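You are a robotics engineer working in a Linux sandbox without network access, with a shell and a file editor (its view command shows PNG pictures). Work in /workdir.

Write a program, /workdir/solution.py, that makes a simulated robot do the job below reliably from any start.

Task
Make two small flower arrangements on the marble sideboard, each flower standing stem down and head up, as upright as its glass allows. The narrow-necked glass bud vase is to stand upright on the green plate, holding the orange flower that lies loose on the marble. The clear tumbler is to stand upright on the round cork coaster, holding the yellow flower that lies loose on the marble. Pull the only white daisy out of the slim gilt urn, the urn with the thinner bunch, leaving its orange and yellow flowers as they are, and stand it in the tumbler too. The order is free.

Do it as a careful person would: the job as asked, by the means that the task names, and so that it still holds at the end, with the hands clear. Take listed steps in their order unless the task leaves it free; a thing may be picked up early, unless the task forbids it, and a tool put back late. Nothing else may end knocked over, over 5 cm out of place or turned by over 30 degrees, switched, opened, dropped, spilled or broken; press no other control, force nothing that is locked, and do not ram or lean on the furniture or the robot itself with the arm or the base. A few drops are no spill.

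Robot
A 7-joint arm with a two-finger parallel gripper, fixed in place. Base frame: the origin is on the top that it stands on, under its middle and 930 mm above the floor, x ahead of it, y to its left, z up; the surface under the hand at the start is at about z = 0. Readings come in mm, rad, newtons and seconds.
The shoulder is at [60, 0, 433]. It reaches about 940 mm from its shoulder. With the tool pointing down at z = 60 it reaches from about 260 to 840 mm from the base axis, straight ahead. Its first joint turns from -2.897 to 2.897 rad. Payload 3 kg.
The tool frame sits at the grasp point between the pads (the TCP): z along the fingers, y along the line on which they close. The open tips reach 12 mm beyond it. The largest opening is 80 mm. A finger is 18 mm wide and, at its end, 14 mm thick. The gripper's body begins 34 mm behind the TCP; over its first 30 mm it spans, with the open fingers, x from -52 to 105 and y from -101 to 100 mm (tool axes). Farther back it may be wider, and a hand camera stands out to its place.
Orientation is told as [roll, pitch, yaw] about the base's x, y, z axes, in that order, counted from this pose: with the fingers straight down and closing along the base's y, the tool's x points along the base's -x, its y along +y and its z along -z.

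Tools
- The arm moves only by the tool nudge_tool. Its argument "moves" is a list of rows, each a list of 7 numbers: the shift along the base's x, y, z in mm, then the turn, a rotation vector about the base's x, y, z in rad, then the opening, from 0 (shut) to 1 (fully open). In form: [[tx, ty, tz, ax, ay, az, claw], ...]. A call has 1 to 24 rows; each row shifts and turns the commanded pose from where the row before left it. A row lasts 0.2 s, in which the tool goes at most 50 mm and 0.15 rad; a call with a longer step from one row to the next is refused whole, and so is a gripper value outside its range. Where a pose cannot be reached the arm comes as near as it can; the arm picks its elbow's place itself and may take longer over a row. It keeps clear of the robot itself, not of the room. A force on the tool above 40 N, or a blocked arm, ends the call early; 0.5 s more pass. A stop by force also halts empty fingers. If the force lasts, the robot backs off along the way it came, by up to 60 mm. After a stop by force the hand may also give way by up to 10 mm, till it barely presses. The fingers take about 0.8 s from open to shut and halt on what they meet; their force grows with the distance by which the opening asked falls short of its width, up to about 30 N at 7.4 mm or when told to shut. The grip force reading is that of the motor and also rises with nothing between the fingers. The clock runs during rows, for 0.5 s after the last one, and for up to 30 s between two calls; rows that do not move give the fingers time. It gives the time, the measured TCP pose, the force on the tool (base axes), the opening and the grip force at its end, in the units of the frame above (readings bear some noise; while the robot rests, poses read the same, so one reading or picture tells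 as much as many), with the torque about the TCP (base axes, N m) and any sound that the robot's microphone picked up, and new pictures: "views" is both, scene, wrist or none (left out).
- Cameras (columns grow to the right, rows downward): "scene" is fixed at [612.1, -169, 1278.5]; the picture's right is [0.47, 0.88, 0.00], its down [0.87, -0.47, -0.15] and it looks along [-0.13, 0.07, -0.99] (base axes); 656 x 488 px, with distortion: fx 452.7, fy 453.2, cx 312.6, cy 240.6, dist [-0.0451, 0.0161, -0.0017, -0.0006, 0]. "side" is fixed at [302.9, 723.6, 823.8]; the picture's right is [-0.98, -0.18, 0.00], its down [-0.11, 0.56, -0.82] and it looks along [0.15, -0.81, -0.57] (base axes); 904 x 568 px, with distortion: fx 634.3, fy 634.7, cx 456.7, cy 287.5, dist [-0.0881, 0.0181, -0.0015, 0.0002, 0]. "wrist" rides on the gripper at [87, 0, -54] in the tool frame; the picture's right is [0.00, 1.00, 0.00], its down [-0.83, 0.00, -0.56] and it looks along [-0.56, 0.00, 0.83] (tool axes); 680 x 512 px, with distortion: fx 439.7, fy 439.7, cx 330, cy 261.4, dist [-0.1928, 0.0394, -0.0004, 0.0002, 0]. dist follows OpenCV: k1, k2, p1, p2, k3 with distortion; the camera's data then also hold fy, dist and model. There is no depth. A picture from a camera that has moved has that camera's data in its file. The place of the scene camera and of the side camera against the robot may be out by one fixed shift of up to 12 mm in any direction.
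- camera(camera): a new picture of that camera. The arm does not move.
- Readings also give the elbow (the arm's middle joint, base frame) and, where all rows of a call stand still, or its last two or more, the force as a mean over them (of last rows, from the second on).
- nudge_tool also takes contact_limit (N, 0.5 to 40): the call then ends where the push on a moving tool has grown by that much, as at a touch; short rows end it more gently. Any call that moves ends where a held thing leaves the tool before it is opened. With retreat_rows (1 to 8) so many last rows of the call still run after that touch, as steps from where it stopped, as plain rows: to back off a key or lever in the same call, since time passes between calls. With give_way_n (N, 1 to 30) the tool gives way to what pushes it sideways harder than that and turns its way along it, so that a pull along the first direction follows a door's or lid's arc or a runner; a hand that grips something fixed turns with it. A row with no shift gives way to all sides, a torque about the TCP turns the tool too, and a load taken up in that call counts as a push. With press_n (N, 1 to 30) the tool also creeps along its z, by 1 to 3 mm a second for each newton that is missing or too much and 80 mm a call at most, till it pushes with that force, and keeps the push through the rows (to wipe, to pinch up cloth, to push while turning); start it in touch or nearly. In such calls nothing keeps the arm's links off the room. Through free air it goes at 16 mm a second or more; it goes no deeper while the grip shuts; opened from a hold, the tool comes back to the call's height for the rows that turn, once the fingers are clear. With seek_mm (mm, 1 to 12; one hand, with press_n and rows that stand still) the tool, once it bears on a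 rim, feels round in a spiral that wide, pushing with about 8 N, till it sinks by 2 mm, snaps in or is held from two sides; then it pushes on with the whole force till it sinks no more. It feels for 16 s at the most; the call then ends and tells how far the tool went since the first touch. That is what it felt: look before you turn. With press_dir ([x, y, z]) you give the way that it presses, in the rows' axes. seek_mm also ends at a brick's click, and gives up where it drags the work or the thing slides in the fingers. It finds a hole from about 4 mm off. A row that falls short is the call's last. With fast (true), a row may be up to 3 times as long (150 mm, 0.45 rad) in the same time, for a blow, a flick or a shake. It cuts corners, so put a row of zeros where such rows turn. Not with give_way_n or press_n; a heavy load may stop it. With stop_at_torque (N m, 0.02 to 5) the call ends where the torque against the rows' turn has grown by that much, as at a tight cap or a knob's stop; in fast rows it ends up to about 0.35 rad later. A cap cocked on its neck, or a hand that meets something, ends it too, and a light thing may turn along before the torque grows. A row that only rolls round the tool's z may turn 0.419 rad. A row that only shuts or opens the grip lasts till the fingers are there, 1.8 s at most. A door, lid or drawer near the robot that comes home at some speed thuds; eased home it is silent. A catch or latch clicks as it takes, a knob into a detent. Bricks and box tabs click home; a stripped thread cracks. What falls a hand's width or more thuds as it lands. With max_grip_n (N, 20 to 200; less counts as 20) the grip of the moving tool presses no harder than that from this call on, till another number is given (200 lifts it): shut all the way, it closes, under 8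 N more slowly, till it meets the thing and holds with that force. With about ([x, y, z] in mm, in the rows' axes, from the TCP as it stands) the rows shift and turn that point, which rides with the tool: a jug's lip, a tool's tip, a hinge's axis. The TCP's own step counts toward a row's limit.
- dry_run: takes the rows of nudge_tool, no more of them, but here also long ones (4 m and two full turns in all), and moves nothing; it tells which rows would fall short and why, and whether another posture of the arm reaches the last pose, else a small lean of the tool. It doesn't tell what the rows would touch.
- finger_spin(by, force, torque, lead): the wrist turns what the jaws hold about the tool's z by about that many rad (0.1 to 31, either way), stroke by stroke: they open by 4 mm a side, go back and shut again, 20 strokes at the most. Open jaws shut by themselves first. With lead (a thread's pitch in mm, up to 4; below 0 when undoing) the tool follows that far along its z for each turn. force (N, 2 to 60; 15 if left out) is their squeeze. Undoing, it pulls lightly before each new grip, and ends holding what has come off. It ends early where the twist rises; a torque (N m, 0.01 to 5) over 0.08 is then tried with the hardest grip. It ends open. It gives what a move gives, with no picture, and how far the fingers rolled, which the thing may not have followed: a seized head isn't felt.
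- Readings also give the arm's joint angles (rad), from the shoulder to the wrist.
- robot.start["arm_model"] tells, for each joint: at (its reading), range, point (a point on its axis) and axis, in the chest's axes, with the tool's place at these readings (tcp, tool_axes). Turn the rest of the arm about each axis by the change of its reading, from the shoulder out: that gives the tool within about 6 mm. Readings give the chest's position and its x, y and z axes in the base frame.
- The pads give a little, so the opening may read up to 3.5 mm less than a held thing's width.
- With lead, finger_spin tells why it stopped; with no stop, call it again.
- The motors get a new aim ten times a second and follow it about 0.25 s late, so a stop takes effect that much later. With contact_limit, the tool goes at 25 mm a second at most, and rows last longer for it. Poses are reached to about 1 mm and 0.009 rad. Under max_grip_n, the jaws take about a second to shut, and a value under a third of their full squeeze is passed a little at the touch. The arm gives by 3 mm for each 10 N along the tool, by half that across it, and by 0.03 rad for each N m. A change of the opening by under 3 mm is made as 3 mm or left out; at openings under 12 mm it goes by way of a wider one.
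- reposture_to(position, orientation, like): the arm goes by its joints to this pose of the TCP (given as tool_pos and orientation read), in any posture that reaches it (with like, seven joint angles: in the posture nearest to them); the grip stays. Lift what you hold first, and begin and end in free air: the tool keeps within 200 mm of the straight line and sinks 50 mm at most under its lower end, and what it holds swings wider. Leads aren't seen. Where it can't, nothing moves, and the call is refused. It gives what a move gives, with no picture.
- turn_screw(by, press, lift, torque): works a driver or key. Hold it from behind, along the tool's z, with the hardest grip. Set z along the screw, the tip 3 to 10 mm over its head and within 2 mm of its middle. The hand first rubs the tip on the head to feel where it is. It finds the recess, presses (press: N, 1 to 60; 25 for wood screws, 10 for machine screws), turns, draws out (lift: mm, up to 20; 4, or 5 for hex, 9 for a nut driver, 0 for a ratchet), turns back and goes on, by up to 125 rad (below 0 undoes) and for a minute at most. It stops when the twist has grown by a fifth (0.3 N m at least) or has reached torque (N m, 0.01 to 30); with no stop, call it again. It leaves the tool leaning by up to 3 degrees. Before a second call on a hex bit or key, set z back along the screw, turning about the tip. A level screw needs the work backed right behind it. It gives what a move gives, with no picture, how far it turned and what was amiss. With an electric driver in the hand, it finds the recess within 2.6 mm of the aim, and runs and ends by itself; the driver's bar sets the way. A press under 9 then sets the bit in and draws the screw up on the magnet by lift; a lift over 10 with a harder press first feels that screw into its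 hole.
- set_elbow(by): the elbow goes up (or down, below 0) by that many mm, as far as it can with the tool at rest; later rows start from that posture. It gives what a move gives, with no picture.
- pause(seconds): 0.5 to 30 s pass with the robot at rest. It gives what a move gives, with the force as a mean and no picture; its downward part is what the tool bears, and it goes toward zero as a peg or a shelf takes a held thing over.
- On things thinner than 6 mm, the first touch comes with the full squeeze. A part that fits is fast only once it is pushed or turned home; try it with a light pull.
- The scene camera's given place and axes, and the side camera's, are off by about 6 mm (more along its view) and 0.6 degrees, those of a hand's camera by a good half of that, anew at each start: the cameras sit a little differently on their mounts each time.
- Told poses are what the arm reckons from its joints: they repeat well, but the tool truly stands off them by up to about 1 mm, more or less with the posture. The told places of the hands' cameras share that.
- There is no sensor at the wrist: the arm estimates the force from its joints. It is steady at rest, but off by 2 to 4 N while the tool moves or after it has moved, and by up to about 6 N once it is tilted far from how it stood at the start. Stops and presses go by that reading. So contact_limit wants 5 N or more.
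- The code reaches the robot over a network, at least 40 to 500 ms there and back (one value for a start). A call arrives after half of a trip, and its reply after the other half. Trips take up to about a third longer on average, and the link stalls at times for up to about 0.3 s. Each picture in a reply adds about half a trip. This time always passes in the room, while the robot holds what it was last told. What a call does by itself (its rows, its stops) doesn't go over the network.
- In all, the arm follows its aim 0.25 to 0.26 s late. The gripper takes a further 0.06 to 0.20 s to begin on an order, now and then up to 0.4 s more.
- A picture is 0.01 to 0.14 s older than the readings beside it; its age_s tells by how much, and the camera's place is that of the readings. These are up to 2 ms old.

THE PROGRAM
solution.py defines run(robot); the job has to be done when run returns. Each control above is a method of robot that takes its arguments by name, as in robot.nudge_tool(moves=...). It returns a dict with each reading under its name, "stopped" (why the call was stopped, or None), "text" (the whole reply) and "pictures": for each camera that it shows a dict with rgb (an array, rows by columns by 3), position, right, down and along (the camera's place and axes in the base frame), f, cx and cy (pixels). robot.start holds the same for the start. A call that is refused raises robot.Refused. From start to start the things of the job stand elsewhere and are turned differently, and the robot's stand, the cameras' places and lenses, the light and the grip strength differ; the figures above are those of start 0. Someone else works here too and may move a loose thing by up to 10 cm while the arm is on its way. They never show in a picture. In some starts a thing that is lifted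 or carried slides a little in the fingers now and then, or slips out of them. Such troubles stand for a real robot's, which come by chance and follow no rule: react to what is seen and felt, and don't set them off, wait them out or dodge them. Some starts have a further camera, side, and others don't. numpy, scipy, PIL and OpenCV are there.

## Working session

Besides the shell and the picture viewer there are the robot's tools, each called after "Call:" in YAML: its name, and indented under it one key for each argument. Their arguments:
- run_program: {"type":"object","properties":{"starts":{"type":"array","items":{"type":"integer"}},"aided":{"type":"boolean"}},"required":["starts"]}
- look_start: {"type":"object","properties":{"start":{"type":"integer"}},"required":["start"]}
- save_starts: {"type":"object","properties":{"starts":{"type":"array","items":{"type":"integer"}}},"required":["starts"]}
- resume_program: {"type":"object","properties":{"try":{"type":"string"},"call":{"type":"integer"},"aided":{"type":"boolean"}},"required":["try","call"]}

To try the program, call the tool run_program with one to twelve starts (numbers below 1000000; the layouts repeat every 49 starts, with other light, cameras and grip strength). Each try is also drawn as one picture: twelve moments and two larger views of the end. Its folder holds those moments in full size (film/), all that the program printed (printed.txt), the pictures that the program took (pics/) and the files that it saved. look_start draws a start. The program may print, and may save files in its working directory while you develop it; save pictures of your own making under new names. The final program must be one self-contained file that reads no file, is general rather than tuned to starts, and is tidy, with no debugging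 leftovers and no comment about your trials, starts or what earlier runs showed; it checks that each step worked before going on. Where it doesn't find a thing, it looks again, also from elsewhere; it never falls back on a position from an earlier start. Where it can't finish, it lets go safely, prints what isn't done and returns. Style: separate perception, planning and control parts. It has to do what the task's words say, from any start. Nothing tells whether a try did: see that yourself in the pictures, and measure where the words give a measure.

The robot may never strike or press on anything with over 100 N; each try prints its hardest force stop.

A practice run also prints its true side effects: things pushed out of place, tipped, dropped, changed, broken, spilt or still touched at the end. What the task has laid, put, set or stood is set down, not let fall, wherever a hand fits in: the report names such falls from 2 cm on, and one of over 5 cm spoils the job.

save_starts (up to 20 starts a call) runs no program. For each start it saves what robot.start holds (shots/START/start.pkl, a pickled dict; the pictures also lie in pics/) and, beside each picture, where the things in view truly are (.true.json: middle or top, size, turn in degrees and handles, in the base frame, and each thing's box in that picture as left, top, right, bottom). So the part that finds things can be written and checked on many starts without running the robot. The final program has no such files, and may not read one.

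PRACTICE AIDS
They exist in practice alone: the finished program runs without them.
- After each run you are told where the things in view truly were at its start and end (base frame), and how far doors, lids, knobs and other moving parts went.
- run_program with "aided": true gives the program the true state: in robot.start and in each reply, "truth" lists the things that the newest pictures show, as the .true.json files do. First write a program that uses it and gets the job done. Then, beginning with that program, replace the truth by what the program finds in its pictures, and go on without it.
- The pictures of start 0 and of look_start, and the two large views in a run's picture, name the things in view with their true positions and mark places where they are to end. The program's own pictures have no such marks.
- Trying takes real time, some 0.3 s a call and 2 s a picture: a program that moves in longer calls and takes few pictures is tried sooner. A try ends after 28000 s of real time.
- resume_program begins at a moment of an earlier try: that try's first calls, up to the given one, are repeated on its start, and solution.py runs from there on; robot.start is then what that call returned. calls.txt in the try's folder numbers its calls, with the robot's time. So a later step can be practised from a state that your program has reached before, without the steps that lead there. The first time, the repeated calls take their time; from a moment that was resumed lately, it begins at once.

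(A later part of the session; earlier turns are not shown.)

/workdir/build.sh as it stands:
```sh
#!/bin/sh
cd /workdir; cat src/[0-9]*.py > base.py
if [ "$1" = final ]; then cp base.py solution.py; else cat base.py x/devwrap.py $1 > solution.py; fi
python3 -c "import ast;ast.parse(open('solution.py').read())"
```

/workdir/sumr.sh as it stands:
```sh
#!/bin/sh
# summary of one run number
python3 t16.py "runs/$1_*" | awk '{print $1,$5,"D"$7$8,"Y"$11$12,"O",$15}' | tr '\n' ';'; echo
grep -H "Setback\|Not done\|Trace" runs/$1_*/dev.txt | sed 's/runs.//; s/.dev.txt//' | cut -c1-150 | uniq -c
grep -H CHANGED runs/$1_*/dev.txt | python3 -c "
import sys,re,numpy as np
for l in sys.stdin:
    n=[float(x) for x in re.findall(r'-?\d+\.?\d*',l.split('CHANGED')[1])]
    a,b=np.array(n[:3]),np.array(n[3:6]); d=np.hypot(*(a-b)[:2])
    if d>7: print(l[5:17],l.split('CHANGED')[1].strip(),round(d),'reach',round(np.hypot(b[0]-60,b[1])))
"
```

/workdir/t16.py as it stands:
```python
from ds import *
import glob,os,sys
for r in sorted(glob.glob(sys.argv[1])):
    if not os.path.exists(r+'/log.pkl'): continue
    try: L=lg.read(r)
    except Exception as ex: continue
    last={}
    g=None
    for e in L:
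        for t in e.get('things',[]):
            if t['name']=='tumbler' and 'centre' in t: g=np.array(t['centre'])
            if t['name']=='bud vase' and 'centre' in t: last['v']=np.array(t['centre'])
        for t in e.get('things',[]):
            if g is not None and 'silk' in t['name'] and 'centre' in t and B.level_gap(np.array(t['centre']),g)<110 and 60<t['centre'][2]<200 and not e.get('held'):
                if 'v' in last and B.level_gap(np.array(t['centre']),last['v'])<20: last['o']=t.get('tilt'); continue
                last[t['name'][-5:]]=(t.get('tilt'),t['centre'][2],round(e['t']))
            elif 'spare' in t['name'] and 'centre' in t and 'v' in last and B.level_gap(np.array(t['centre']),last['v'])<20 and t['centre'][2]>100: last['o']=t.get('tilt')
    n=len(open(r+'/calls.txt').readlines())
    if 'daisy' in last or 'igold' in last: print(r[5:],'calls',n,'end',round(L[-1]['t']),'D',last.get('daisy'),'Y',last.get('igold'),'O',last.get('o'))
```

Call:
run_program:
  starts: [112,113,114,115,116,117]
  aided: true

```text
start 112: the program ran to its end; ended at 527 s after 273 calls; force stops 0; side effects: none; picture: runs/042_start112/film.png
truly, at the start (base frame, mm): spare silk marigold middle [328.0, -351.0, 13.0], turned 135.0 degrees; bud vase top [192.0, -482.0, 12.0], turned 177.0 degrees; bud vase middle [192.0, -482.0, 75.0], turned 177.0 degrees; side plate top [506.0, -438.0, 6.0], turned -109.0 degrees; tumbler middle [559.0, -689.0, 46.0], turned -12.0 degrees; coaster top [378.0, -641.0, 6.0], turned -154.0 degrees; silk daisy middle [3.0, -335.0, 319.0], turned 135.0 degrees; tumbler top [559.0, -689.0, 12.0], turned -12.0 degrees; spare silk marigold middle [243.0, -266.0, 13.0], turned 135.0 degrees; silk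 marigold middle [92.0, -364.0, 289.0], turned 135.0 degrees; silk marigold middle [83.0, -402.0, 288.0], turned 135.0 degrees; silk marigold middle [51.0, -303.0, 278.0], turned 135.0 degrees; silk marigold middle [43.0, -456.0, 282.0], turned 135.0 degrees; silk marigold middle [95.0, -401.0, 251.0], turned 135.0 degrees; silk marigold middle [69.0, -322.0, 251.0], turned 135.0 degrees; silk marigold middle [65.0, -434.0, 251.0], turned 135.0 degrees
truly, at the end (base frame, mm): spare silk marigold middle [328.0, -351.0, 13.0], turned 135.0 degrees; bud vase top [504.0, -439.0, 18.0], turned 177.0 degrees; bud vase middle [504.0, -439.0, 81.0], turned 177.0 degrees; side plate top [506.0, -438.0, 6.0], turned -109.0 degrees; tumbler middle [377.0, -641.0, 52.0], turned -35.0 degrees; coaster top [378.0, -641.0, 6.0], turned -154.0 degrees; silk daisy middle [288.0, -771.0, 0.0], turned -106.0 degrees; tumbler top [377.0, -641.0, 18.0], turned -35.0 degrees; spare silk marigold middle [243.0, -266.0, 13.0], turned 135.0 degrees; silk marigold middle [92.0, -364.0, 289.0], turned 135.0 degrees; silk marigold middle [51.0, -303.0, 278.0], turned 135.0 degrees; silk marigold middle [83.0, -402.0, 288.0], turned 135.0 degrees; silk marigold middle [-26.0, -303.0, 287.0], turned 135.0 degrees; silk marigold middle [69.0, -322.0, 251.0], turned 135.0 degrees; silk marigold middle [43.0, -456.0, 282.0], turned 135.0 degrees
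truly, parts that move: silver drawer slides from 0 (shut) to 400 (open) mm: 0 at the start, 0 to 0 on the way, 0 at the end; drawer key turns from 0 (shut) to 90 (open) degrees: -0 at the start, -0 to -0 on the way, -0 at the end; silver drawer ring turns from 0 (shut) to 120 (open) degrees: 0 at the start, 0 to 0 on the way, 0 at the end

start 113: the program ran to its end; ended at 528 s after 285 calls; force stops 0; side effects: spare flower was dropped, not set down; picture: runs/042_start113/film.png
truly, at the start (base frame, mm): spare silk marigold middle [328.0, -351.0, 13.0], turned 135.0 degrees; bud vase top [222.0, -528.0, 12.0], turned 132.0 degrees; bud vase middle [222.0, -528.0, 75.0], turned 132.0 degrees; side plate top [565.0, -523.0, 6.0], turned -48.0 degrees; tumbler middle [513.0, -740.0, 46.0], turned -60.0 degrees; coaster top [332.0, -629.0, 6.0], turned 135.0 degrees; silk daisy middle [3.0, -335.0, 319.0], turned 135.0 degrees; tumbler top [513.0, -740.0, 12.0], turned -60.0 degrees; spare silk marigold middle [243.0, -266.0, 13.0], turned 135.0 degrees; silk marigold middle [92.0, -364.0, 289.0], turned 135.0 degrees
truly, at the end (base frame, mm): spare silk marigold middle [564.0, -519.0, 133.0], turned 75.0 degrees; bud vase top [562.0, -518.0, 18.0], turned -171.0 degrees; bud vase middle [562.0, -518.0, 81.0], turned -171.0 degrees; side plate top [565.0, -523.0, 6.0], turned -48.0 degrees; tumbler middle [336.0, -629.0, 52.0], turned -115.0 degrees; coaster top [331.0, -630.0, 6.0], turned 135.0 degrees; silk daisy middle [260.0, -615.0, 103.0], turned -139.0 degrees; tumbler top [336.0, -629.0, 18.0], turned -115.0 degrees; spare silk marigold middle [196.0, -778.0, 79.0], turned -152.0 degrees; silk marigold middle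 [92.0, -364.0, 289.0], turned 135.0 degrees; silk marigold middle [51.0, -303.0, 278.0], turned 135.0 degrees; silk marigold middle [83.0, -402.0, 288.0], turned 135.0 degrees; silk marigold middle [-26.0, -303.0, 287.0], turned 135.0 degrees; silk marigold middle [69.0, -322.0, 251.0], turned 135.0 degrees; silk marigold middle [43.0, -456.0, 282.0], turned 135.0 degrees
truly, parts that move: silver drawer slides from 0 (shut) to 400 (open) mm: 0 at the start, 0 to 0 on the way, 0 at the end; drawer key turns from 0 (shut) to 90 (open) degrees: -0 at the start, -0 to -0 on the way, -0 at the end; silver drawer ring turns from 0 (shut) to 120 (open) degrees: 0 at the start, 0 to 0 on the way, 0 at the end; candle drawer ring turns from 0 (shut) to 120 (open) degrees: 0 at the start, 0 to 0 on the way, 0 at the end

start 114: the program ran to its end; ended at 779 s after 375 calls; force stops 0; side effects: urn right flower was dropped, not set down; picture: runs/042_start114/film.png
truly, at the start (base frame, mm): spare silk marigold middle [328.0, -280.0, 13.0], turned 135.0 degrees; bud vase top [179.0, -436.0, 12.0], turned 159.0 degrees; bud vase middle [179.0, -436.0, 75.0], turned 159.0 degrees; side plate top [533.0, -444.0, 6.0], turned -128.0 degrees; tumbler middle [638.0, -635.0, 46.0], turned -29.0 degrees; coaster top [444.0, -677.0, 6.0], turned 145.0 degrees; silk daisy middle [3.0, -264.0, 319.0], turned 135.0 degrees; tumbler top [638.0, -635.0, 12.0], turned -29.0 degrees; spare silk marigold middle [243.0, -195.0, 13.0], turned 135.0 degrees; silk marigold middle [92.0, -293.0, 289.0], turned 135.0 degrees; silk marigold middle [83.0, -332.0, 288.0], turned 135.0 degrees
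truly, at the end (base frame, mm): spare silk marigold middle [534.0, -440.0, 133.0], turned 12.0 degrees; bud vase top [535.0, -443.0, 18.0], turned 130.0 degrees; bud vase middle [535.0, -443.0, 81.0], turned 130.0 degrees; side plate top [533.0, -444.0, 6.0], turned -128.0 degrees; tumbler middle [441.0, -668.0, 52.0], turned -27.0 degrees; coaster top [444.0, -677.0, 6.0], turned 145.0 degrees; silk daisy middle [394.0, -725.0, 18.0], turned -116.0 degrees; tumbler top [441.0, -668.0, 18.0], turned -27.0 degrees; spare silk marigold middle [433.0, -633.0, 132.0], turned -23.0 degrees; silk marigold middle [92.0, -293.0, 289.0], turned 135.0 degrees; silk marigold middle [83.0, -332.0, 288.0], turned 135.0 degrees; silk marigold middle [51.0, -232.0, 278.0], turned 135.0 degrees; silk marigold middle [43.0, -386.0, 282.0], turned 135.0 degrees; silk marigold middle [-26.0, -232.0, 287.0], turned 135.0 degrees; silk marigold middle [-1.0, -398.0, 285.0], turned 135.0 degrees; silk marigold middle [69.0, -252.0, 251.0], turned 135.0 degrees
truly, parts that move: silver drawer ring turns from 0 (shut) to 120 (open) degrees: 0 at the start, 0 to 0 on the way, 0 at the end; silver drawer slides from 0 (shut) to 400 (open) mm: 0 at the start, 0 to 0 on the way, 0 at the end; drawer key turns from 0 (shut) to 90 (open) degrees: -0 at the start, -0 to -0 on the way, -0 at the end; candle drawer ring turns from 0 (shut) to 120 (open) degrees: 0 at the start, 0 to 0 on the way, 0 at the end

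start 115: the program ran to its end; ended at 575 s after 310 calls; force stops 0; side effects: none; picture: runs/042_start115/film.png
truly, at the start (base frame, mm): spare silk marigold middle [480.0, -16.0, 13.0], turned 180.0 degrees; bud vase top [589.0, -81.0, 12.0], turned -150.0 degrees; bud vase middle [589.0, -81.0, 75.0], turned -150.0 degrees; side plate top [789.0, 45.0, 6.0], turned -88.0 degrees; tumbler middle [874.0, -227.0, 46.0], turned -41.0 degrees; coaster top [720.0, -199.0, 6.0], turned 163.0 degrees; silk daisy middle [238.0, -235.0, 319.0], turned -180.0 degrees; tumbler top [874.0, -227.0, 12.0], turned -41.0 degrees; spare silk marigold middle [360.0, -16.0, 13.0], turned 180.0 degrees; silk marigold middle [323.0, -192.0, 289.0], turned -180.0 degrees; silk marigold middle [343.0, -226.0, 288.0], turned 180.0 degrees; silk marigold middle [250.0, -178.0, 278.0], turned 180.0 degrees; silk marigold middle [276.0, -180.0, 251.0], turned 180.0 degrees; silk marigold middle [350.0, -216.0, 251.0], turned 180.0 degrees
truly, at the end (base frame, mm): spare silk marigold middle [790.0, 42.0, 132.0], turned 27.0 degrees; bud vase top [789.0, 44.0, 18.0], turned -150.0 degrees; bud vase middle [789.0, 44.0, 81.0], turned -150.0 degrees; side plate top [789.0, 45.0, 6.0], turned -88.0 degrees; tumbler middle [717.0, -200.0, 52.0], turned -40.0 degrees; coaster top [719.0, -200.0, 6.0], turned 163.0 degrees; silk daisy middle [753.0, -131.0, 103.0], turned 109.0 degrees; tumbler top [717.0, -200.0, 18.0], turned -40.0 degrees; spare silk marigold middle [687.0, -182.0, 132.0], turned -16.0 degrees; silk marigold middle [323.0, -192.0, 289.0], turned -180.0 degrees; silk marigold middle [250.0, -178.0, 278.0], turned 180.0 degrees; silk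 marigold middle [343.0, -226.0, 288.0], turned 180.0 degrees; silk marigold middle [195.0, -233.0, 287.0], turned -180.0 degrees; silk marigold middle [276.0, -180.0, 251.0], turned 180.0 degrees; silk marigold middle [353.0, -293.0, 282.0], turned -180.0 degrees
truly, parts that move: silver drawer slides from 0 (shut) to 400 (open) mm: 0 at the start, 0 to 0 on the way, 0 at the end; drawer key turns from 0 (shut) to 90 (open) degrees: -0 at the start, -0 to -0 on the way, -0 at the end; silver drawer ring turns from 0 (shut) to 120 (open) degrees: 0 at the start, 0 to 0 on the way, 0 at the end

start 116: the program ran to its end; ended at 469 s after 234 calls; force stops 0; side effects: spare flower was dropped, not set down; picture: runs/042_start116/film.png
truly, at the start (base frame, mm): spare silk marigold middle [328.0, -351.0, 13.0], turned 135.0 degrees; bud vase top [209.0, -533.0, 12.0], turned 65.0 degrees; bud vase middle [209.0, -533.0, 75.0], turned 65.0 degrees; side plate top [544.0, -494.0, 6.0], turned -119.0 degrees; tumbler middle [422.0, -754.0, 46.0], turned -23.0 degrees; coaster top [320.0, -646.0, 6.0], turned -67.0 degrees; silk daisy middle [3.0, -335.0, 319.0], turned 135.0 degrees; tumbler top [422.0, -754.0, 12.0], turned -23.0 degrees; spare silk marigold middle [243.0, -266.0, 13.0], turned 135.0 degrees; silk marigold middle [-56.0, -449.0, 288.0], turned 135.0 degrees; silk marigold middle [-1.0, -469.0, 285.0], turned 135.0 degrees; silk marigold middle [-82.0, -390.0, 283.0], turned 135.0 degrees; silk marigold middle [43.0, -456.0, 282.0], turned 135.0 degrees; silk marigold middle [-78.0, -349.0, 281.0], turned 135.0 degrees; silk marigold middle [83.0, -402.0, 288.0], turned 135.0 degrees; silk marigold middle [-26.0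, -303.0, 287.0], turned 135.0 degrees
truly, at the end (base frame, mm): spare silk marigold middle [542.0, -490.0, 133.0], turned -7.0 degrees; bud vase top [543.0, -493.0, 18.0], turned 40.0 degrees; bud vase middle [543.0, -493.0, 81.0], turned 40.0 degrees; side plate top [544.0, -494.0, 6.0], turned -119.0 degrees; tumbler middle [320.0, -646.0, 52.0], turned -38.0 degrees; coaster top [320.0, -646.0, 6.0], turned -67.0 degrees; silk daisy middle [244.0, -644.0, 104.0], turned -136.0 degrees; tumbler top [320.0, -646.0, 18.0], turned -38.0 degrees; spare silk marigold middle [192.0, -583.0, 13.0], turned 95.0 degrees; silk marigold middle [92.0, -364.0, 289.0], turned 135.0 degrees; silk marigold middle [51.0, -303.0, 278.0], turned 135.0 degrees; silk marigold middle [83.0, -402.0, 288.0], turned 135.0 degrees; silk marigold middle [-26.0, -303.0, 287.0], turned 135.0 degrees; silk marigold middle [69.0, -322.0, 251.0], turned 135.0 degrees; silk marigold middle [43.0, -456.0, 282.0], turned 135.0 degrees
truly, parts that move: silver drawer slides from 0 (shut) to 400 (open) mm: 0 at the start, 0 to 0 on the way, 0 at the end; drawer key turns from 0 (shut) to 90 (open) degrees: -0 at the start, -0 to -0 on the way, -0 at the end; silver drawer ring turns from 0 (shut) to 120 (open) degrees: 0 at the start, 0 to 0 on the way, 0 at the end

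start 117: the program ran to its end; ended at 462 s after 263 calls; force stops 0; side effects: spare flower was dropped, not set down; picture: runs/042_start117/film.png
truly, at the start (base frame, mm): spare silk marigold middle [328.0, -280.0, 13.0], turned 135.0 degrees; bud vase top [195.0, -403.0, 12.0], turned 139.0 degrees; bud vase middle [195.0, -403.0, 75.0], turned 139.0 degrees; side plate top [594.0, -460.0, 6.0], turned 143.0 degrees; tumbler middle [554.0, -716.0, 46.0], turned 90.0 degrees; coaster top [411.0, -603.0, 6.0], turned -66.0 degrees; silk daisy middle [3.0, -264.0, 319.0], turned 135.0 degrees; tumbler top [554.0, -716.0, 12.0], turned 90.0 degrees; spare silk marigold middle [243.0, -195.0, 13.0], turned 135.0 degrees; silk marigold middle [83.0, -332.0, 288.0], turned 135.0 degrees; silk marigold middle [43.0, -386.0, 282.0], turned 135.0 degrees; silk marigold middle [-1.0, -398.0, 285.0], turned 135.0 degrees; silk marigold middle [92.0, -293.0, 289.0], turned 135.0 degrees; silk marigold middle [-56.0, -378.0, 288.0], turned 135.0 degrees; silk marigold middle [65.0, -363.0, 251.0], turned 135.0 degrees; silk marigold middle [21.0, -402.0, 254.0], turned 135.0 degrees
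truly, at the end (base frame, mm): spare silk marigold middle [592.0, -461.0, 133.0], turned 97.0 degrees; bud vase top [592.0, -458.0, 18.0], turned 165.0 degrees; bud vase middle [592.0, -458.0, 81.0], turned 165.0 degrees; side plate top [594.0, -460.0, 6.0], turned 143.0 degrees; tumbler middle [416.0, -607.0, 52.0], turned 58.0 degrees; coaster top [411.0, -603.0, 6.0], turned -66.0 degrees; silk daisy middle [348.0, -644.0, 104.0], turned -108.0 degrees; tumbler top [416.0, -607.0, 18.0], turned 58.0 degrees; spare silk marigold middle [193.0, -664.0, 13.0], turned 157.0 degrees; silk marigold middle [92.0, -293.0, 289.0], turned 135.0 degrees; silk marigold middle [83.0, -332.0, 288.0], turned 135.0 degrees; silk marigold middle [51.0, -232.0, 278.0], turned 135.0 degrees; silk marigold middle [43.0, -386.0, 282.0], turned 135.0 degrees; silk marigold middle [-26.0, -232.0, 287.0], turned 135.0 degrees; silk marigold middle [-1.0, -398.0, 285.0], turned 135.0 degrees; silk marigold middle [69.0, -252.0, 251.0], turned 135.0 degrees
truly, parts that move: silver drawer slides from 0 (shut) to 400 (open) mm: 0 at the start, 0 to 0 on the way, 0 at the end; drawer key turns from 0 (shut) to 90 (open) degrees: -0 at the start, -0 to -0 on the way, -0 at the end; silver drawer ring turns from 0 (shut) to 120 (open) degrees: 0 at the start, 0 to 0 on the way, 0 at the end; candle drawer ring turns from 0 (shut) to 120 (open) degrees: 0 at the start, 0 to 0 on the way, 0 at the end
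```

```bash
cd /workdir && ./build.sh && ls runs | tail -8 && ./sumr.sh 042; grep -l Traceback runs/042_*/* 2>/dev/null; wc -l src/*
```

```text
041_start110
041_start111
042_start112
042_start113
042_start114
042_start115
042_start116
042_start117
042_start113 517 D(39,103.0, YNoneO O ;042_start114 770 DNoneY Y770)O O ;042_start115 569 D(39,103.0, Y(3,132.0, O 7;042_start116 459 D(39,104.0, YNoneO O ;042_start117 453 D(39,104.0, YNoneO O ;
      2 042_start112:Setback: a move ended early (the held thing left the tool).
      5 042_start112:Setback: no way was found to take the white daisy.
      5 042_start112:Setback: no way was found to take the yellow flower.
      1 042_start112:Setback: the orange flower is not where it was.
      2 042_start112:Setback: not found: orange flower.
      1 042_start112:Not done: the white daisy does not stand upright in the tumbler; the yellow flower does not stand upright in the tumbler; the orange flow
      3 042_start113:Setback: a move ended early (the held thing left the tool).
     15 042_start113:Setback: no way was found to take the yellow flower.
      1 042_start113:Not done: the yellow flower does not stand upright in the tumbler.
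      2 042_start114:Setback: a move ended early (the held thing left the tool).
      5 042_start114:Setback: no way was found to take the white daisy.
      1 042_start114:Setback: a move ended early (the held thing left the tool).
     15 042_start114:Setback: no way was found to take the white daisy.
      1 042_start114:Not done: the white daisy does not stand upright in the tumbler.
      1 042_start115:Setback: the tumbler has moved.
      3 042_start115:Setback: a move ended early (the held thing left the tool).
      2 042_start116:Setback: a move ended early (the held thing left the tool).
      5 042_start116:Setback: no way was found to take the yellow flower.
      1 042_start116:Setback: a move ended early (the held thing left the tool).
      5 042_start116:Setback: no way was found to take the yellow flower.
      1 042_start116:Not done: the yellow flower does not stand upright in the tumbler.
      1 042_start117:Setback: a move ended early (the held thing left the tool).
      1 042_start117:Setback: a move ended early (stopped in row 6: the held thing left the tool; the commanded pose is now the measured one).
      2 042_start117:Setback: a move ended early (the held thing left the tool).
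     10 042_start117:Setback: no way was found to take the yellow flower.
      1 042_start117:Not done: the yellow flower does not stand upright in the tumbler.
042_start113 bud vase [ 537. -529.   99.] -> [ 519. -533.   84.] 8 18 reach 703
042_start113 tumbler [ 332. -629.   52.] -> [ 339. -630.   52.] 0 7 reach 689
042_start115 tumbler [ 874. -227.   46.] -> [ 819. -179.   46.] 0 73 reach 780
042_start116 tumbler [ 422. -754.   46.] -> [ 400. -720.   46.] 0 40 reach 796
042_start117 bud vase [ 195. -403.   75.] -> [ 209. -407.   75.] 0 15 reach 433
042_start117 tumbler [ 407. -608.   52.] -> [ 417. -607.   52.] 0 10 reach 704
    20 src/00_head.py
   115 src/10_geometry.py
   189 src/15_things.py
   216 src/20_camera.py
   161 src/22_rounds.py
   171 src/24_flowers.py
   100 src/26_held.py
   161 src/28_observer.py
   112 src/30_arm.py
   176 src/32_room.py
   236 src/34_search.py
   365 src/36_moves.py
    93 src/40_control.py
   431 src/50_job.py
  2546 total
```

```bash
cd /workdir && cat src/50_job.py; cat x/slip.py
```

```text
# =============================================================================
# The job: going places and looking
# =============================================================================

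# Tilts of the line of sight, each with its cost.
FROM_ABOVE = ((0.0, 0.0), (0.3, 0.2), (0.6, 1.0))
STEEPLY = ((0.3, 0.0), (0.55, 0.3), (0.8, 1.0))
ASLANT = ((0.8, 0.0), (0.6, 0.5), (1.0, 0.5))
SPARE_LOOKS = 2


def required(plan, what):
    if plan is None:
        raise Setback(f'no way was found to {what}')
    return plan


class Looker:
    """Takes the arm along free ways, and to where its camera sees what has to be measured."""

    def __init__(self, robot):
        self.arm, self.observer = Arm(robot), Observer()
        self.layout = self.observer.layout
        self.load = NO_LOAD     # balls that cover what is in the hand
        self.flower = None      # a flower in the hand, in the tool frame
        self.inspected = set()  # the glasses that were seen closely since the hand last took or left anything
        self.rough_marble = find_marble([self.view('scene')]) or Marble(heading(np.pi / 2), 0.0)

    @property
    def marble(self):
        return self.layout.marble or self.rough_marble

    @property
    def hand(self):
        return Hand(max(self.arm.asked_opening, 5.0), self.load)

    @property
    def knows_room(self):
        return len(self.layout.urns) == 2

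    @property
    def room(self):
        return room_of(self.layout) if self.knows_room else blind_room(self.marble)

    def begin(self, manoeuvre, what):
        """Takes the arm to the posture in which a manoeuvre begins."""
        goal = required(manoeuvre, what).joints
        over = self.layout.marble if self.layout.held else None
        self.arm.travel(required(find_way(self.arm.joints, goal, self.room, self.hand, over), what))
        return manoeuvre

    def view(self, camera='wrist'):
        view = View(self.arm.picture(camera), self.observer.mount if camera == 'wrist' else None)
        in_hand = self.flower.moved(self.arm.pose).outline() if self.flower else []
        return view.without(robot_outline(self.arm.joints, self.arm.opening) + in_hand)

    def look(self, target, distance, tilts, ignore=(), unlike=()):
        raised = SIGHT_PAST_BLOOM if self.layout.held else SIGHT_PAST_FINGERS
        for farther in (1.0, 1.3, 1.7):
            options = look_options(self.layout, target, distance * farther, self.hand, tilts, ignore, unlike, raised)
            if plan := cheapest(options, self.arm.joints):
                break
        self.begin(plan, 'a place to look from')
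        return self.view()

    def go_to_lookout(self, aside):
        pose = lookout_pose(bearing(self.marble.along) + aside)
        self.begin(cheapest([Manoeuvre([Leg(pose, self.room, self.hand)])], self.arm.joints), 'a lookout')

    def surveys(self):
        """Sets of pictures of the whole marble: from the lookouts, then from nearer and from other sides."""
        if not self.knows_room:
            pose = self.arm.pose
            self.arm.move([make_pose(pose[:3, :3], heading(bearing(pose[:3, 3])) * 330 + UP * 680)], 40.0)
        views = []
        for lookouts in ((-0.7, 0.0), (0.45, -0.35)):
            if not views or not self.knows_room:
                for aside in lookouts:
                    self.go_to_lookout(aside)
                    views += [self.view()] if views else [self.view(), self.view('scene')]
                yield views
        for tilts in (STEEPLY, ASLANT) if self.knows_room else ():
            marble = self.marble
            for ahead in (250.0, 500.0, 750.0):
                target, views = marble.along * ahead + marble.outward * (marble.front - 0.45 * MARBLE_DEPTH), []
                for _ in range(2):
                    views.append(self.look(target + UP * 60, 480.0, tilts, unlike=views))
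                yield views

    def search(self, _):
        """Looks for all that is missing."""
        for views in self.surveys():
            self.observer.survey(views)
            if not self.observer.missing:
                return
        raise Setback('not found: ' + ', '.join(thing.name for thing in self.observer.missing))

    def locate(self, thing, looks, rise=0.0, distance=250.0, tilts=STEEPLY):
        """Measures a round thing in so many close looks, with more from elsewhere if it doesn't show or has moved."""
        layout, views, good = self.layout, [], []
        while len(good) < looks:
            if len(views) >= looks + SPARE_LOOKS:
                self.observer.forget(thing, *layout.kinds_in(thing))
                raise Setback(f'the {thing.name} is not where it was')
            place, contents = layout.places[thing], layout.kinds_in(thing)
            target = place + UP * (thing.height + rise)
            views.append(self.look(target, distance, tilts, [thing, SWAY, *contents], views))
            if self.observer.spot(thing, views[-1], SHIFTED):
                shift = at_height(layout.places[thing] - place, 0)
                good = (good if norm(shift) < CLOSE_BY else []) + views[-1:]
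                for kind in contents:
                    layout.flowers[kind] = Flower(kind, shifted(layout.flowers[kind].frame, shift))
        return good

    def study(self, kind, holder, views, looks):
        """Measures a flower in at least so many pictures, with more from elsewhere; gives none if it doesn't show."""
        views = list(views)
        while len(views) < looks or not self.observer.measure_flower(kind, views, holder):
            if len(views) >= looks + SPARE_LOOKS:
                self.observer.forget(kind, *[SLIM_URN] * (holder is SLIM_URN))
                return []
            flower = self.layout.flowers[kind]
            if holder is SLIM_URN:
                views.append(self.look(flower.head, 230.0, ASLANT if views else STEEPLY, [kind, holder], views))
            elif holder:
                views.append(self.look(flower.at(150), 330.0, ASLANT, [kind, holder, SWAY], views))
            else:
                views.append(self.look(flower.at(125), 330.0, FROM_ABOVE, [kind], views))
        return views

    def inspect(self, glass):
        """Measures a glass, its support and the flowers in it from two sides."""
        layout = self.layout
        kinds = [kind for kind in (DAISY, YELLOW, ORANGE) if kind in layout.kinds_in(glass)]
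        views = self.locate(glass, 2, 150.0 - glass.height, 380.0, ASLANT) if kinds else self.locate(glass, 2)
        support = SUPPORT[glass]
        if layout.is_done(glass) and not any([self.observer.spot(support, view) for view in views]):
            self.locate(support, 1)
        try:
            lost = [kind.name for kind in kinds if not self.study(kind, glass, views, 2)]
        finally:
            self.observer.forget(*[SWAY] * (glass is TUMBLER))
        if lost:
            raise Setback(f'not seen in the {glass.name}: ' + ', '.join(lost))
        self.inspected.add(glass)


# =============================================================================
# The job: taking and leaving things
# =============================================================================

TOUCH_RANGE = 7.0       # how much higher or lower than planned a thing may come to rest


class Handler(Looker):
    """Picks up and sets down glasses and flowers, and checks each stage."""

    def __init__(self, robot):
        super().__init__(robot)
        self.way_out = []       # poses that lead the hand out of where it is
        self.failed = []        # the first poses of the picks that have come to nothing since the last good one
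        self.glass_frame = self.riders = None   # a held glass and the flowers in it, in the tool frame
        self.origin = self.tracker = None       # where a held glass stood; what follows a held flower

    @property
    def foot(self):
        """Where the foot of the held glass is."""
        return (self.arm.pose @ self.glass_frame)[:3, 3]

    def begin_pick(self, plan, thing):
        what = f'take the {thing.name}'
        self.failed.append(required(plan, what).poses[0])
        return self.begin(plan, what).poses

    def take(self, thing, load):
        self.arm.set_opening(0.0)
        self.inspected.clear()
        if not self.arm.grips:
            raise Setback(f'the fingers missed the {thing.name}')
        self.layout.held, self.load, self.failed = thing, load, []
        self.observer.forget(*self.layout.kinds_in(thing), thing)

    def let_go(self, opening):
        self.arm.set_opening(opening)
        self.layout.held, self.load, self.flower = None, NO_LOAD, None

    def back_out(self):
        """After a setback: opens the hand if nothing is in it, and leaves the way it came."""
        if self.arm.asked_opening == 0 and not (self.layout.held and self.arm.grips):
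            self.let_go(APPROACH_OPENING.get(self.layout.held, STEM_OPENING))
        self.arm.glide(self.way_out, 8.0, BUMP_FORCE)
        self.way_out = []

    def pick_glass(self, glass):
        arm, layout, support = self.arm, self.layout, SUPPORT[glass]
        arm.set_opening(APPROACH_OPENING[glass])
        self.locate(support, 1, tilts=FROM_ABOVE, distance=330.0)
        self.inspect(glass)
        if layout.is_done(glass):
            return
        planned = layout.places[glass]
        pick = plan_glass_pick(layout, glass, layout.places[support] + UP * support.floor, arm.joints, self.failed)
        self.way_out, grip = self.begin_pick(pick, glass)[:1], pick.note
        arm.set_opening(grip.opening)
        for stretch in (grip.poses[1:2], grip.poses[2:]):
            if not self.observer.spot(glass, self.view(), SHIFTED) or level_gap(layout.places[glass], planned) > 12:
                raise Setback(f'the {glass.name} has moved')
            self.way_out.insert(0, arm.pose)
            arm.move([shifted(pose, layout.places[glass] - planned) for pose in stretch], 6.0, BUMP_FORCE)
        self.origin, self.glass_frame = layout.places[glass], held_frame(grip, planned)
        self.riders = [layout.flowers[kind].in_frame(arm.pose) for kind in layout.kinds_in(glass)]
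        self.take(glass, glass_load(layout, glass, shifted(grip.upright, self.origin - planned)))
        self.way_out = []
        arm.move([shifted(arm.pose, UP * 20)], 8.0)

    def carry_glass(self, glass, goal):
        arm = self.arm
        carries = glass_carries(self.layout, glass, self.glass_frame, self.load, arm.pose, goal)
        arm.move(required(cheapest(carries, arm.joints, stay=True), f'carry the {glass.name}').poses[1:-3], 20.0)
        if not arm.grips:
            raise Setback(f'the {glass.name} has slipped')

    def lower_glass(self, glass):
        """Sets the held glass down where it is, and leaves it."""
        arm, layout, foot = self.arm, self.layout, self.foot
        place = at_height(foot, layout.surface(foot))
        if not arm.touch(shifted(arm.pose, place - foot - UP * 2 * TOUCH_RANGE)):
            raise Setback(f'the {glass.name} met nothing to stand on')
        self.let_go(APPROACH_OPENING[glass])
        layout.places[glass] = place
        layout.flowers.update({rider.kind: rider.moved(arm.pose) for rider in self.riders})
        far, near = glass_approach(glass, arm.pose)
        self.way_out = [far]
        arm.move([near, far], 10.0)
        self.way_out = []
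        self.observer.spot(glass, self.view())

    def place_glass(self, glass):
        support = SUPPORT[glass]
        self.carry_glass(glass, self.layout.places[support] + UP * support.floor)
        view = self.view()
        if not self.observer.lies_still(support, view):
            if not self.observer.spot(support, view, SHIFTED):
                self.observer.forget(support)
            if not self.layout.knows(support) or level_gap(self.layout.places[support], self.foot) > 6:
                raise Setback(f'the {support.name} has moved')
        self.lower_glass(glass)

    def put_glass_back(self, glass):
        self.carry_glass(glass, self.origin)
        self.lower_glass(glass)

    def pick_flower(self, kind):
        arm, layout = self.arm, self.layout
        arm.set_opening(STEM_OPENING)
        holder = layout.holder_of(layout.flowers[kind])
        views = self.study(kind, holder, [], 1 if holder is None and kind is not DAISY else 2)
        if not views:
            raise Setback(f'the {kind.name} is not where it was')
        if layout.is_done(kind):
            return
        planned = layout.flowers[kind]
        poses = self.begin_pick(plan_flower_pick(layout, planned, arm.joints, self.failed), kind)
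        views.append(self.view())
        if not self.observer.shows_flower(planned, views[-1]) or not self.observer.measure_flower(kind, views, holder):
            raise Setback(f'the {kind.name} has moved')
        flower = layout.flowers[kind]
        poses = realigned(poses, planned, flower)
        self.way_out = poses[:1]
        arm.move(poses[:2], 5.0, BUMP_FORCE)
        if holder in SUPPORT:
            self.observer.disturb(holder)
        self.take(kind, flower_load(flower.in_frame(arm.pose)))
        view = self.view()
        self.flower = pinched(flower.in_frame(arm.pose))
        self.tracker = HeadTracker(view, arm.pose, self.flower)
        self.way_out = poses[2:]
        arm.move(poses[2:3], 6.0)
        self.way_out = poses[3:]
        arm.move(poses[3:], 15.0)
        self.way_out = []

    def follow_flower(self):
        """Measures anew how the held flower sits between the fingers."""
        flower = self.tracker.follow(self.view())
        if flower is None or not self.arm.grips:
            raise Setback(f'the {self.layout.held.name} has slipped')
        self.flower, self.load = flower, flower_load(flower)

    def steer(self, stance, stage):
        """Takes the held flower to a stage of its insertion, and again if it slid on the way or came short."""
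        for _ in range(4):
            goal = insertion(self.layout, self.flower, stance).poses[stage]
            stem = self.flower.at([0.0, self.flower.kind.hold])
            if np.abs(to_base(goal, stem) - to_base(self.arm.pose, stem)).max() < 1.8:
                break
            self.arm.move([goal], 4.0, BUMP_FORCE)
            self.follow_flower()

    def approach_glass(self, kind):
        """Brings the held flower above its glass, and tells how it is to stand there."""
        layout, glass = self.layout, GLASS_FOR[kind]
        self.follow_flower()
        self.locate(glass, 1, distance=340.0 if layout.kinds_in(glass) else 290.0)
        self.follow_flower()
        stance = self.begin(plan_insertion(layout, self.flower, self.arm.joints), f'the {glass.name}').note
        self.follow_flower()
        self.steer(stance, 0)
        return stance

    def seat_flower(self, kind, stance):
        """Lowers the held flower into its glass, eases it against the wall, and stands its tip on the floor."""
        arm = self.arm
        self.observer.disturb(GLASS_FOR[kind])
        for stage in (1, 2):
            self.way_out.insert(0, arm.pose)
            self.steer(stance, stage)
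        down = insertion(self.layout, self.flower, stance).poses[-1]
        if kind is DAISY:   # so slanting a stem would turn in the fingers before the floor is felt
            arm.move([down], 1.0, BUMP_FORCE)
        else:
            arm.move([shifted(down, UP * HOVER)], 1.0, BUMP_FORCE)
            if not arm.touch(shifted(down, -UP * 2 * TOUCH_RANGE), 1.0):
                raise Setback(f'the {kind.name} met no floor')
        self.follow_flower()

    def insert_flower(self, kind):
        self.seat_flower(kind, self.approach_glass(kind))
        self.leave_flower(kind)

    def leave_flower(self, kind):
        """Lets go of a flower in its glass, and takes the hand away."""
        arm, layout = self.arm, self.layout
        layout.flowers[kind] = self.flower.moved(arm.pose)
        self.let_go(FULL_OPENING)
        self.way_out = []
        retreat = cheapest(retreats(layout, kind, arm.pose), arm.joints, stay=True)
        if GLASS_FOR[kind] is TUMBLER:
            layout.places[SWAY] = layout.places[TUMBLER]
        arm.move(retreat.poses[1:] if retreat else [shifted(arm.pose, -arm.pose[:3, 2] * 60)], 12.0)

    def lay_flower_down(self, kind):
        arm = self.arm
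        poses = self.begin(cheapest(lay_downs(self.layout, self.flower), arm.joints), f'lay the {kind.name} down').poses
        self.way_out = poses[2:]
        arm.touch(shifted(poses[1], -UP * 3))
        self.layout.flowers[kind] = self.flower.moved(arm.pose)
        self.let_go(STEM_OPENING)
        self.back_out()

    def lower_flower(self, _):
        """The last resort: lets go of a flower once it has met whatever is below it."""
        above = self.arm.pose
        self.arm.touch(make_pose(above[:3, :3], at_height(above[:3, 3], RESTING_HEAD)))
        self.let_go(STEM_OPENING)
        self.arm.glide([above], 10.0, BUMP_FORCE)


# =============================================================================
# The job: choosing the next step
# =============================================================================

MOST_STEPS = 80
MOST_TAKES = {TUMBLER: 5, VASE: 5, DAISY: 6, YELLOW: 8, ORANGE: 6}


class Job(Handler):
    """Does whatever the layout still lacks, step by step, till all is seen to be in place."""

    def __init__(self, robot):
        super().__init__(robot)
        self.takes = Counter()      # how often each thing was in the hand
        self.tries = Counter()      # of each step, since the hand last took or left anything

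    def wanted_steps(self):
        """The steps that would help, the most pressing first: a method, its thing, and how often to try it."""
        layout, held, missing = self.layout, self.layout.held, frozenset(self.observer.missing)
        if held in SUPPORT:
            steps = [(self.place_glass, held, 3)] * layout.knows(SUPPORT[held])
            return steps + [(self.put_glass_back, held, 1), (self.lower_glass, held, 2)]
        if held:
            step = (self.insert_flower, held, 3) if layout.knows(GLASS_FOR[held]) else (self.search, missing, 1)
            return [step, (self.lay_flower_down, held, 2), (self.lower_flower, held, 1)]
        steps = [(self.inspect, TUMBLER, 2)] * (layout.knows(SWAY) and layout.knows(TUMBLER))
        steps += [(self.search, missing, 2)] * bool(missing)
        if not self.knows_room:
            return steps
        to_take = [thing for thing, most in MOST_TAKES.items()
                   if layout.knows(thing) and not layout.is_done(thing) and self.takes[thing] < most]
        steps += [(self.pick_glass, glass, 5) for glass in SUPPORT if glass in to_take and layout.knows(SUPPORT[glass])]
        steps += [(self.pick_flower, kind, 5) if glass in self.inspected else (self.inspect, glass, 2)
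                  for kind, glass in GLASS_FOR.items() if kind in to_take and layout.is_done(glass)]
        unseen = [glass for glass in SUPPORT if layout.knows(glass) and glass not in self.inspected]
        return steps + [(self.inspect, glass, 2) for glass in unseen]

    def next_step(self):
        for method, thing, most in self.wanted_steps():
            if self.tries[method, thing] < most:
                return method, thing
        return None

    def attempt(self, method, thing):
        """Runs a step and counts it, unless it is a look that succeeds."""
        held = self.layout.held
        self.tries[method, thing] += 1
        try:
            method(thing)
            if method in (self.inspect, self.search):
                del self.tries[method, thing]
        except Setback as setback:
            print(f'Setback: {setback}.')
            self.back_out()
        if self.layout.held is not held:
            self.takes[self.layout.held] += 1
            self.tries.clear()

    def run(self):
        for count in range(2 * MOST_STEPS):
            step = self.next_step()
            if step is None or (count >= MOST_STEPS and not self.layout.held):
                break
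            self.attempt(*step)
        self.let_go(FULL_OPENING)
        self.attempt(self.go_to_lookout, 0.0)
        undone = [f'the {thing.name} does not stand upright {"on" if thing in SUPPORT else "in"} the {goal.name}'
                  for thing, goal in {**SUPPORT, **GLASS_FOR}.items() if not self.layout.is_done(thing)]
        print('Not done: ' + '; '.join(undone) + '.' if undone else 'Both arrangements are made.')


def run(robot):
    Job(robot).run()

# induced loss of a held thing, to exercise the recovery paths
class _Slippy:
    def __init__(s,robot,plan): s.r=robot; s.start=robot.start; s.Refused=robot.Refused; s.plan=dict(plan); s.n=Counter()
    def due(s):
        j=_J[0]; h=j and j.layout.held
        if not h or h not in s.plan: return False
        s.n[h]+=1
        return s.n[h]==s.plan[h]
    def lose(s):
        print('# LOSE',_J[0].layout.held.name,'at',_J[0].arm.pose[:3,3])
        s.r.nudge_tool(moves=[[0.]*6+[0.55]]*6,views='none'); r=dict(s.r.nudge_tool(moves=[[0.]*7]*5,views='none')); r['stopped']='the held thing left the tool'; return r
    def nudge_tool(s,moves,**k):
        if np.abs(np.array(moves)[:,:6]).max()>0 and s.due():
            s.r.nudge_tool(moves=moves[:max(1,len(moves)//2)] if len(moves)>8 else moves,**k); return s.lose()
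        return s.r.nudge_tool(moves=moves,**k)
    def reposture_to(s,**k):
        r=s.r.reposture_to(**k)
        return s.lose() if s.due() else r
_run=run
def run(robot):
    k=int(abs(robot.start['pictures']['scene']['position'][0])*10)
    plans=[{TUMBLER:1,YELLOW:1,DAISY:5},{VASE:2,ORANGE:2,DAISY:2},{TUMBLER:2,YELLOW:4,ORANGE:7},{VASE:1,DAISY:8,YELLOW:7}]
    print('# plan',k%4,{t.name:n for t,n in plans[k%4].items()})
    _run(_Slippy(robot,plans[k%4]))
```

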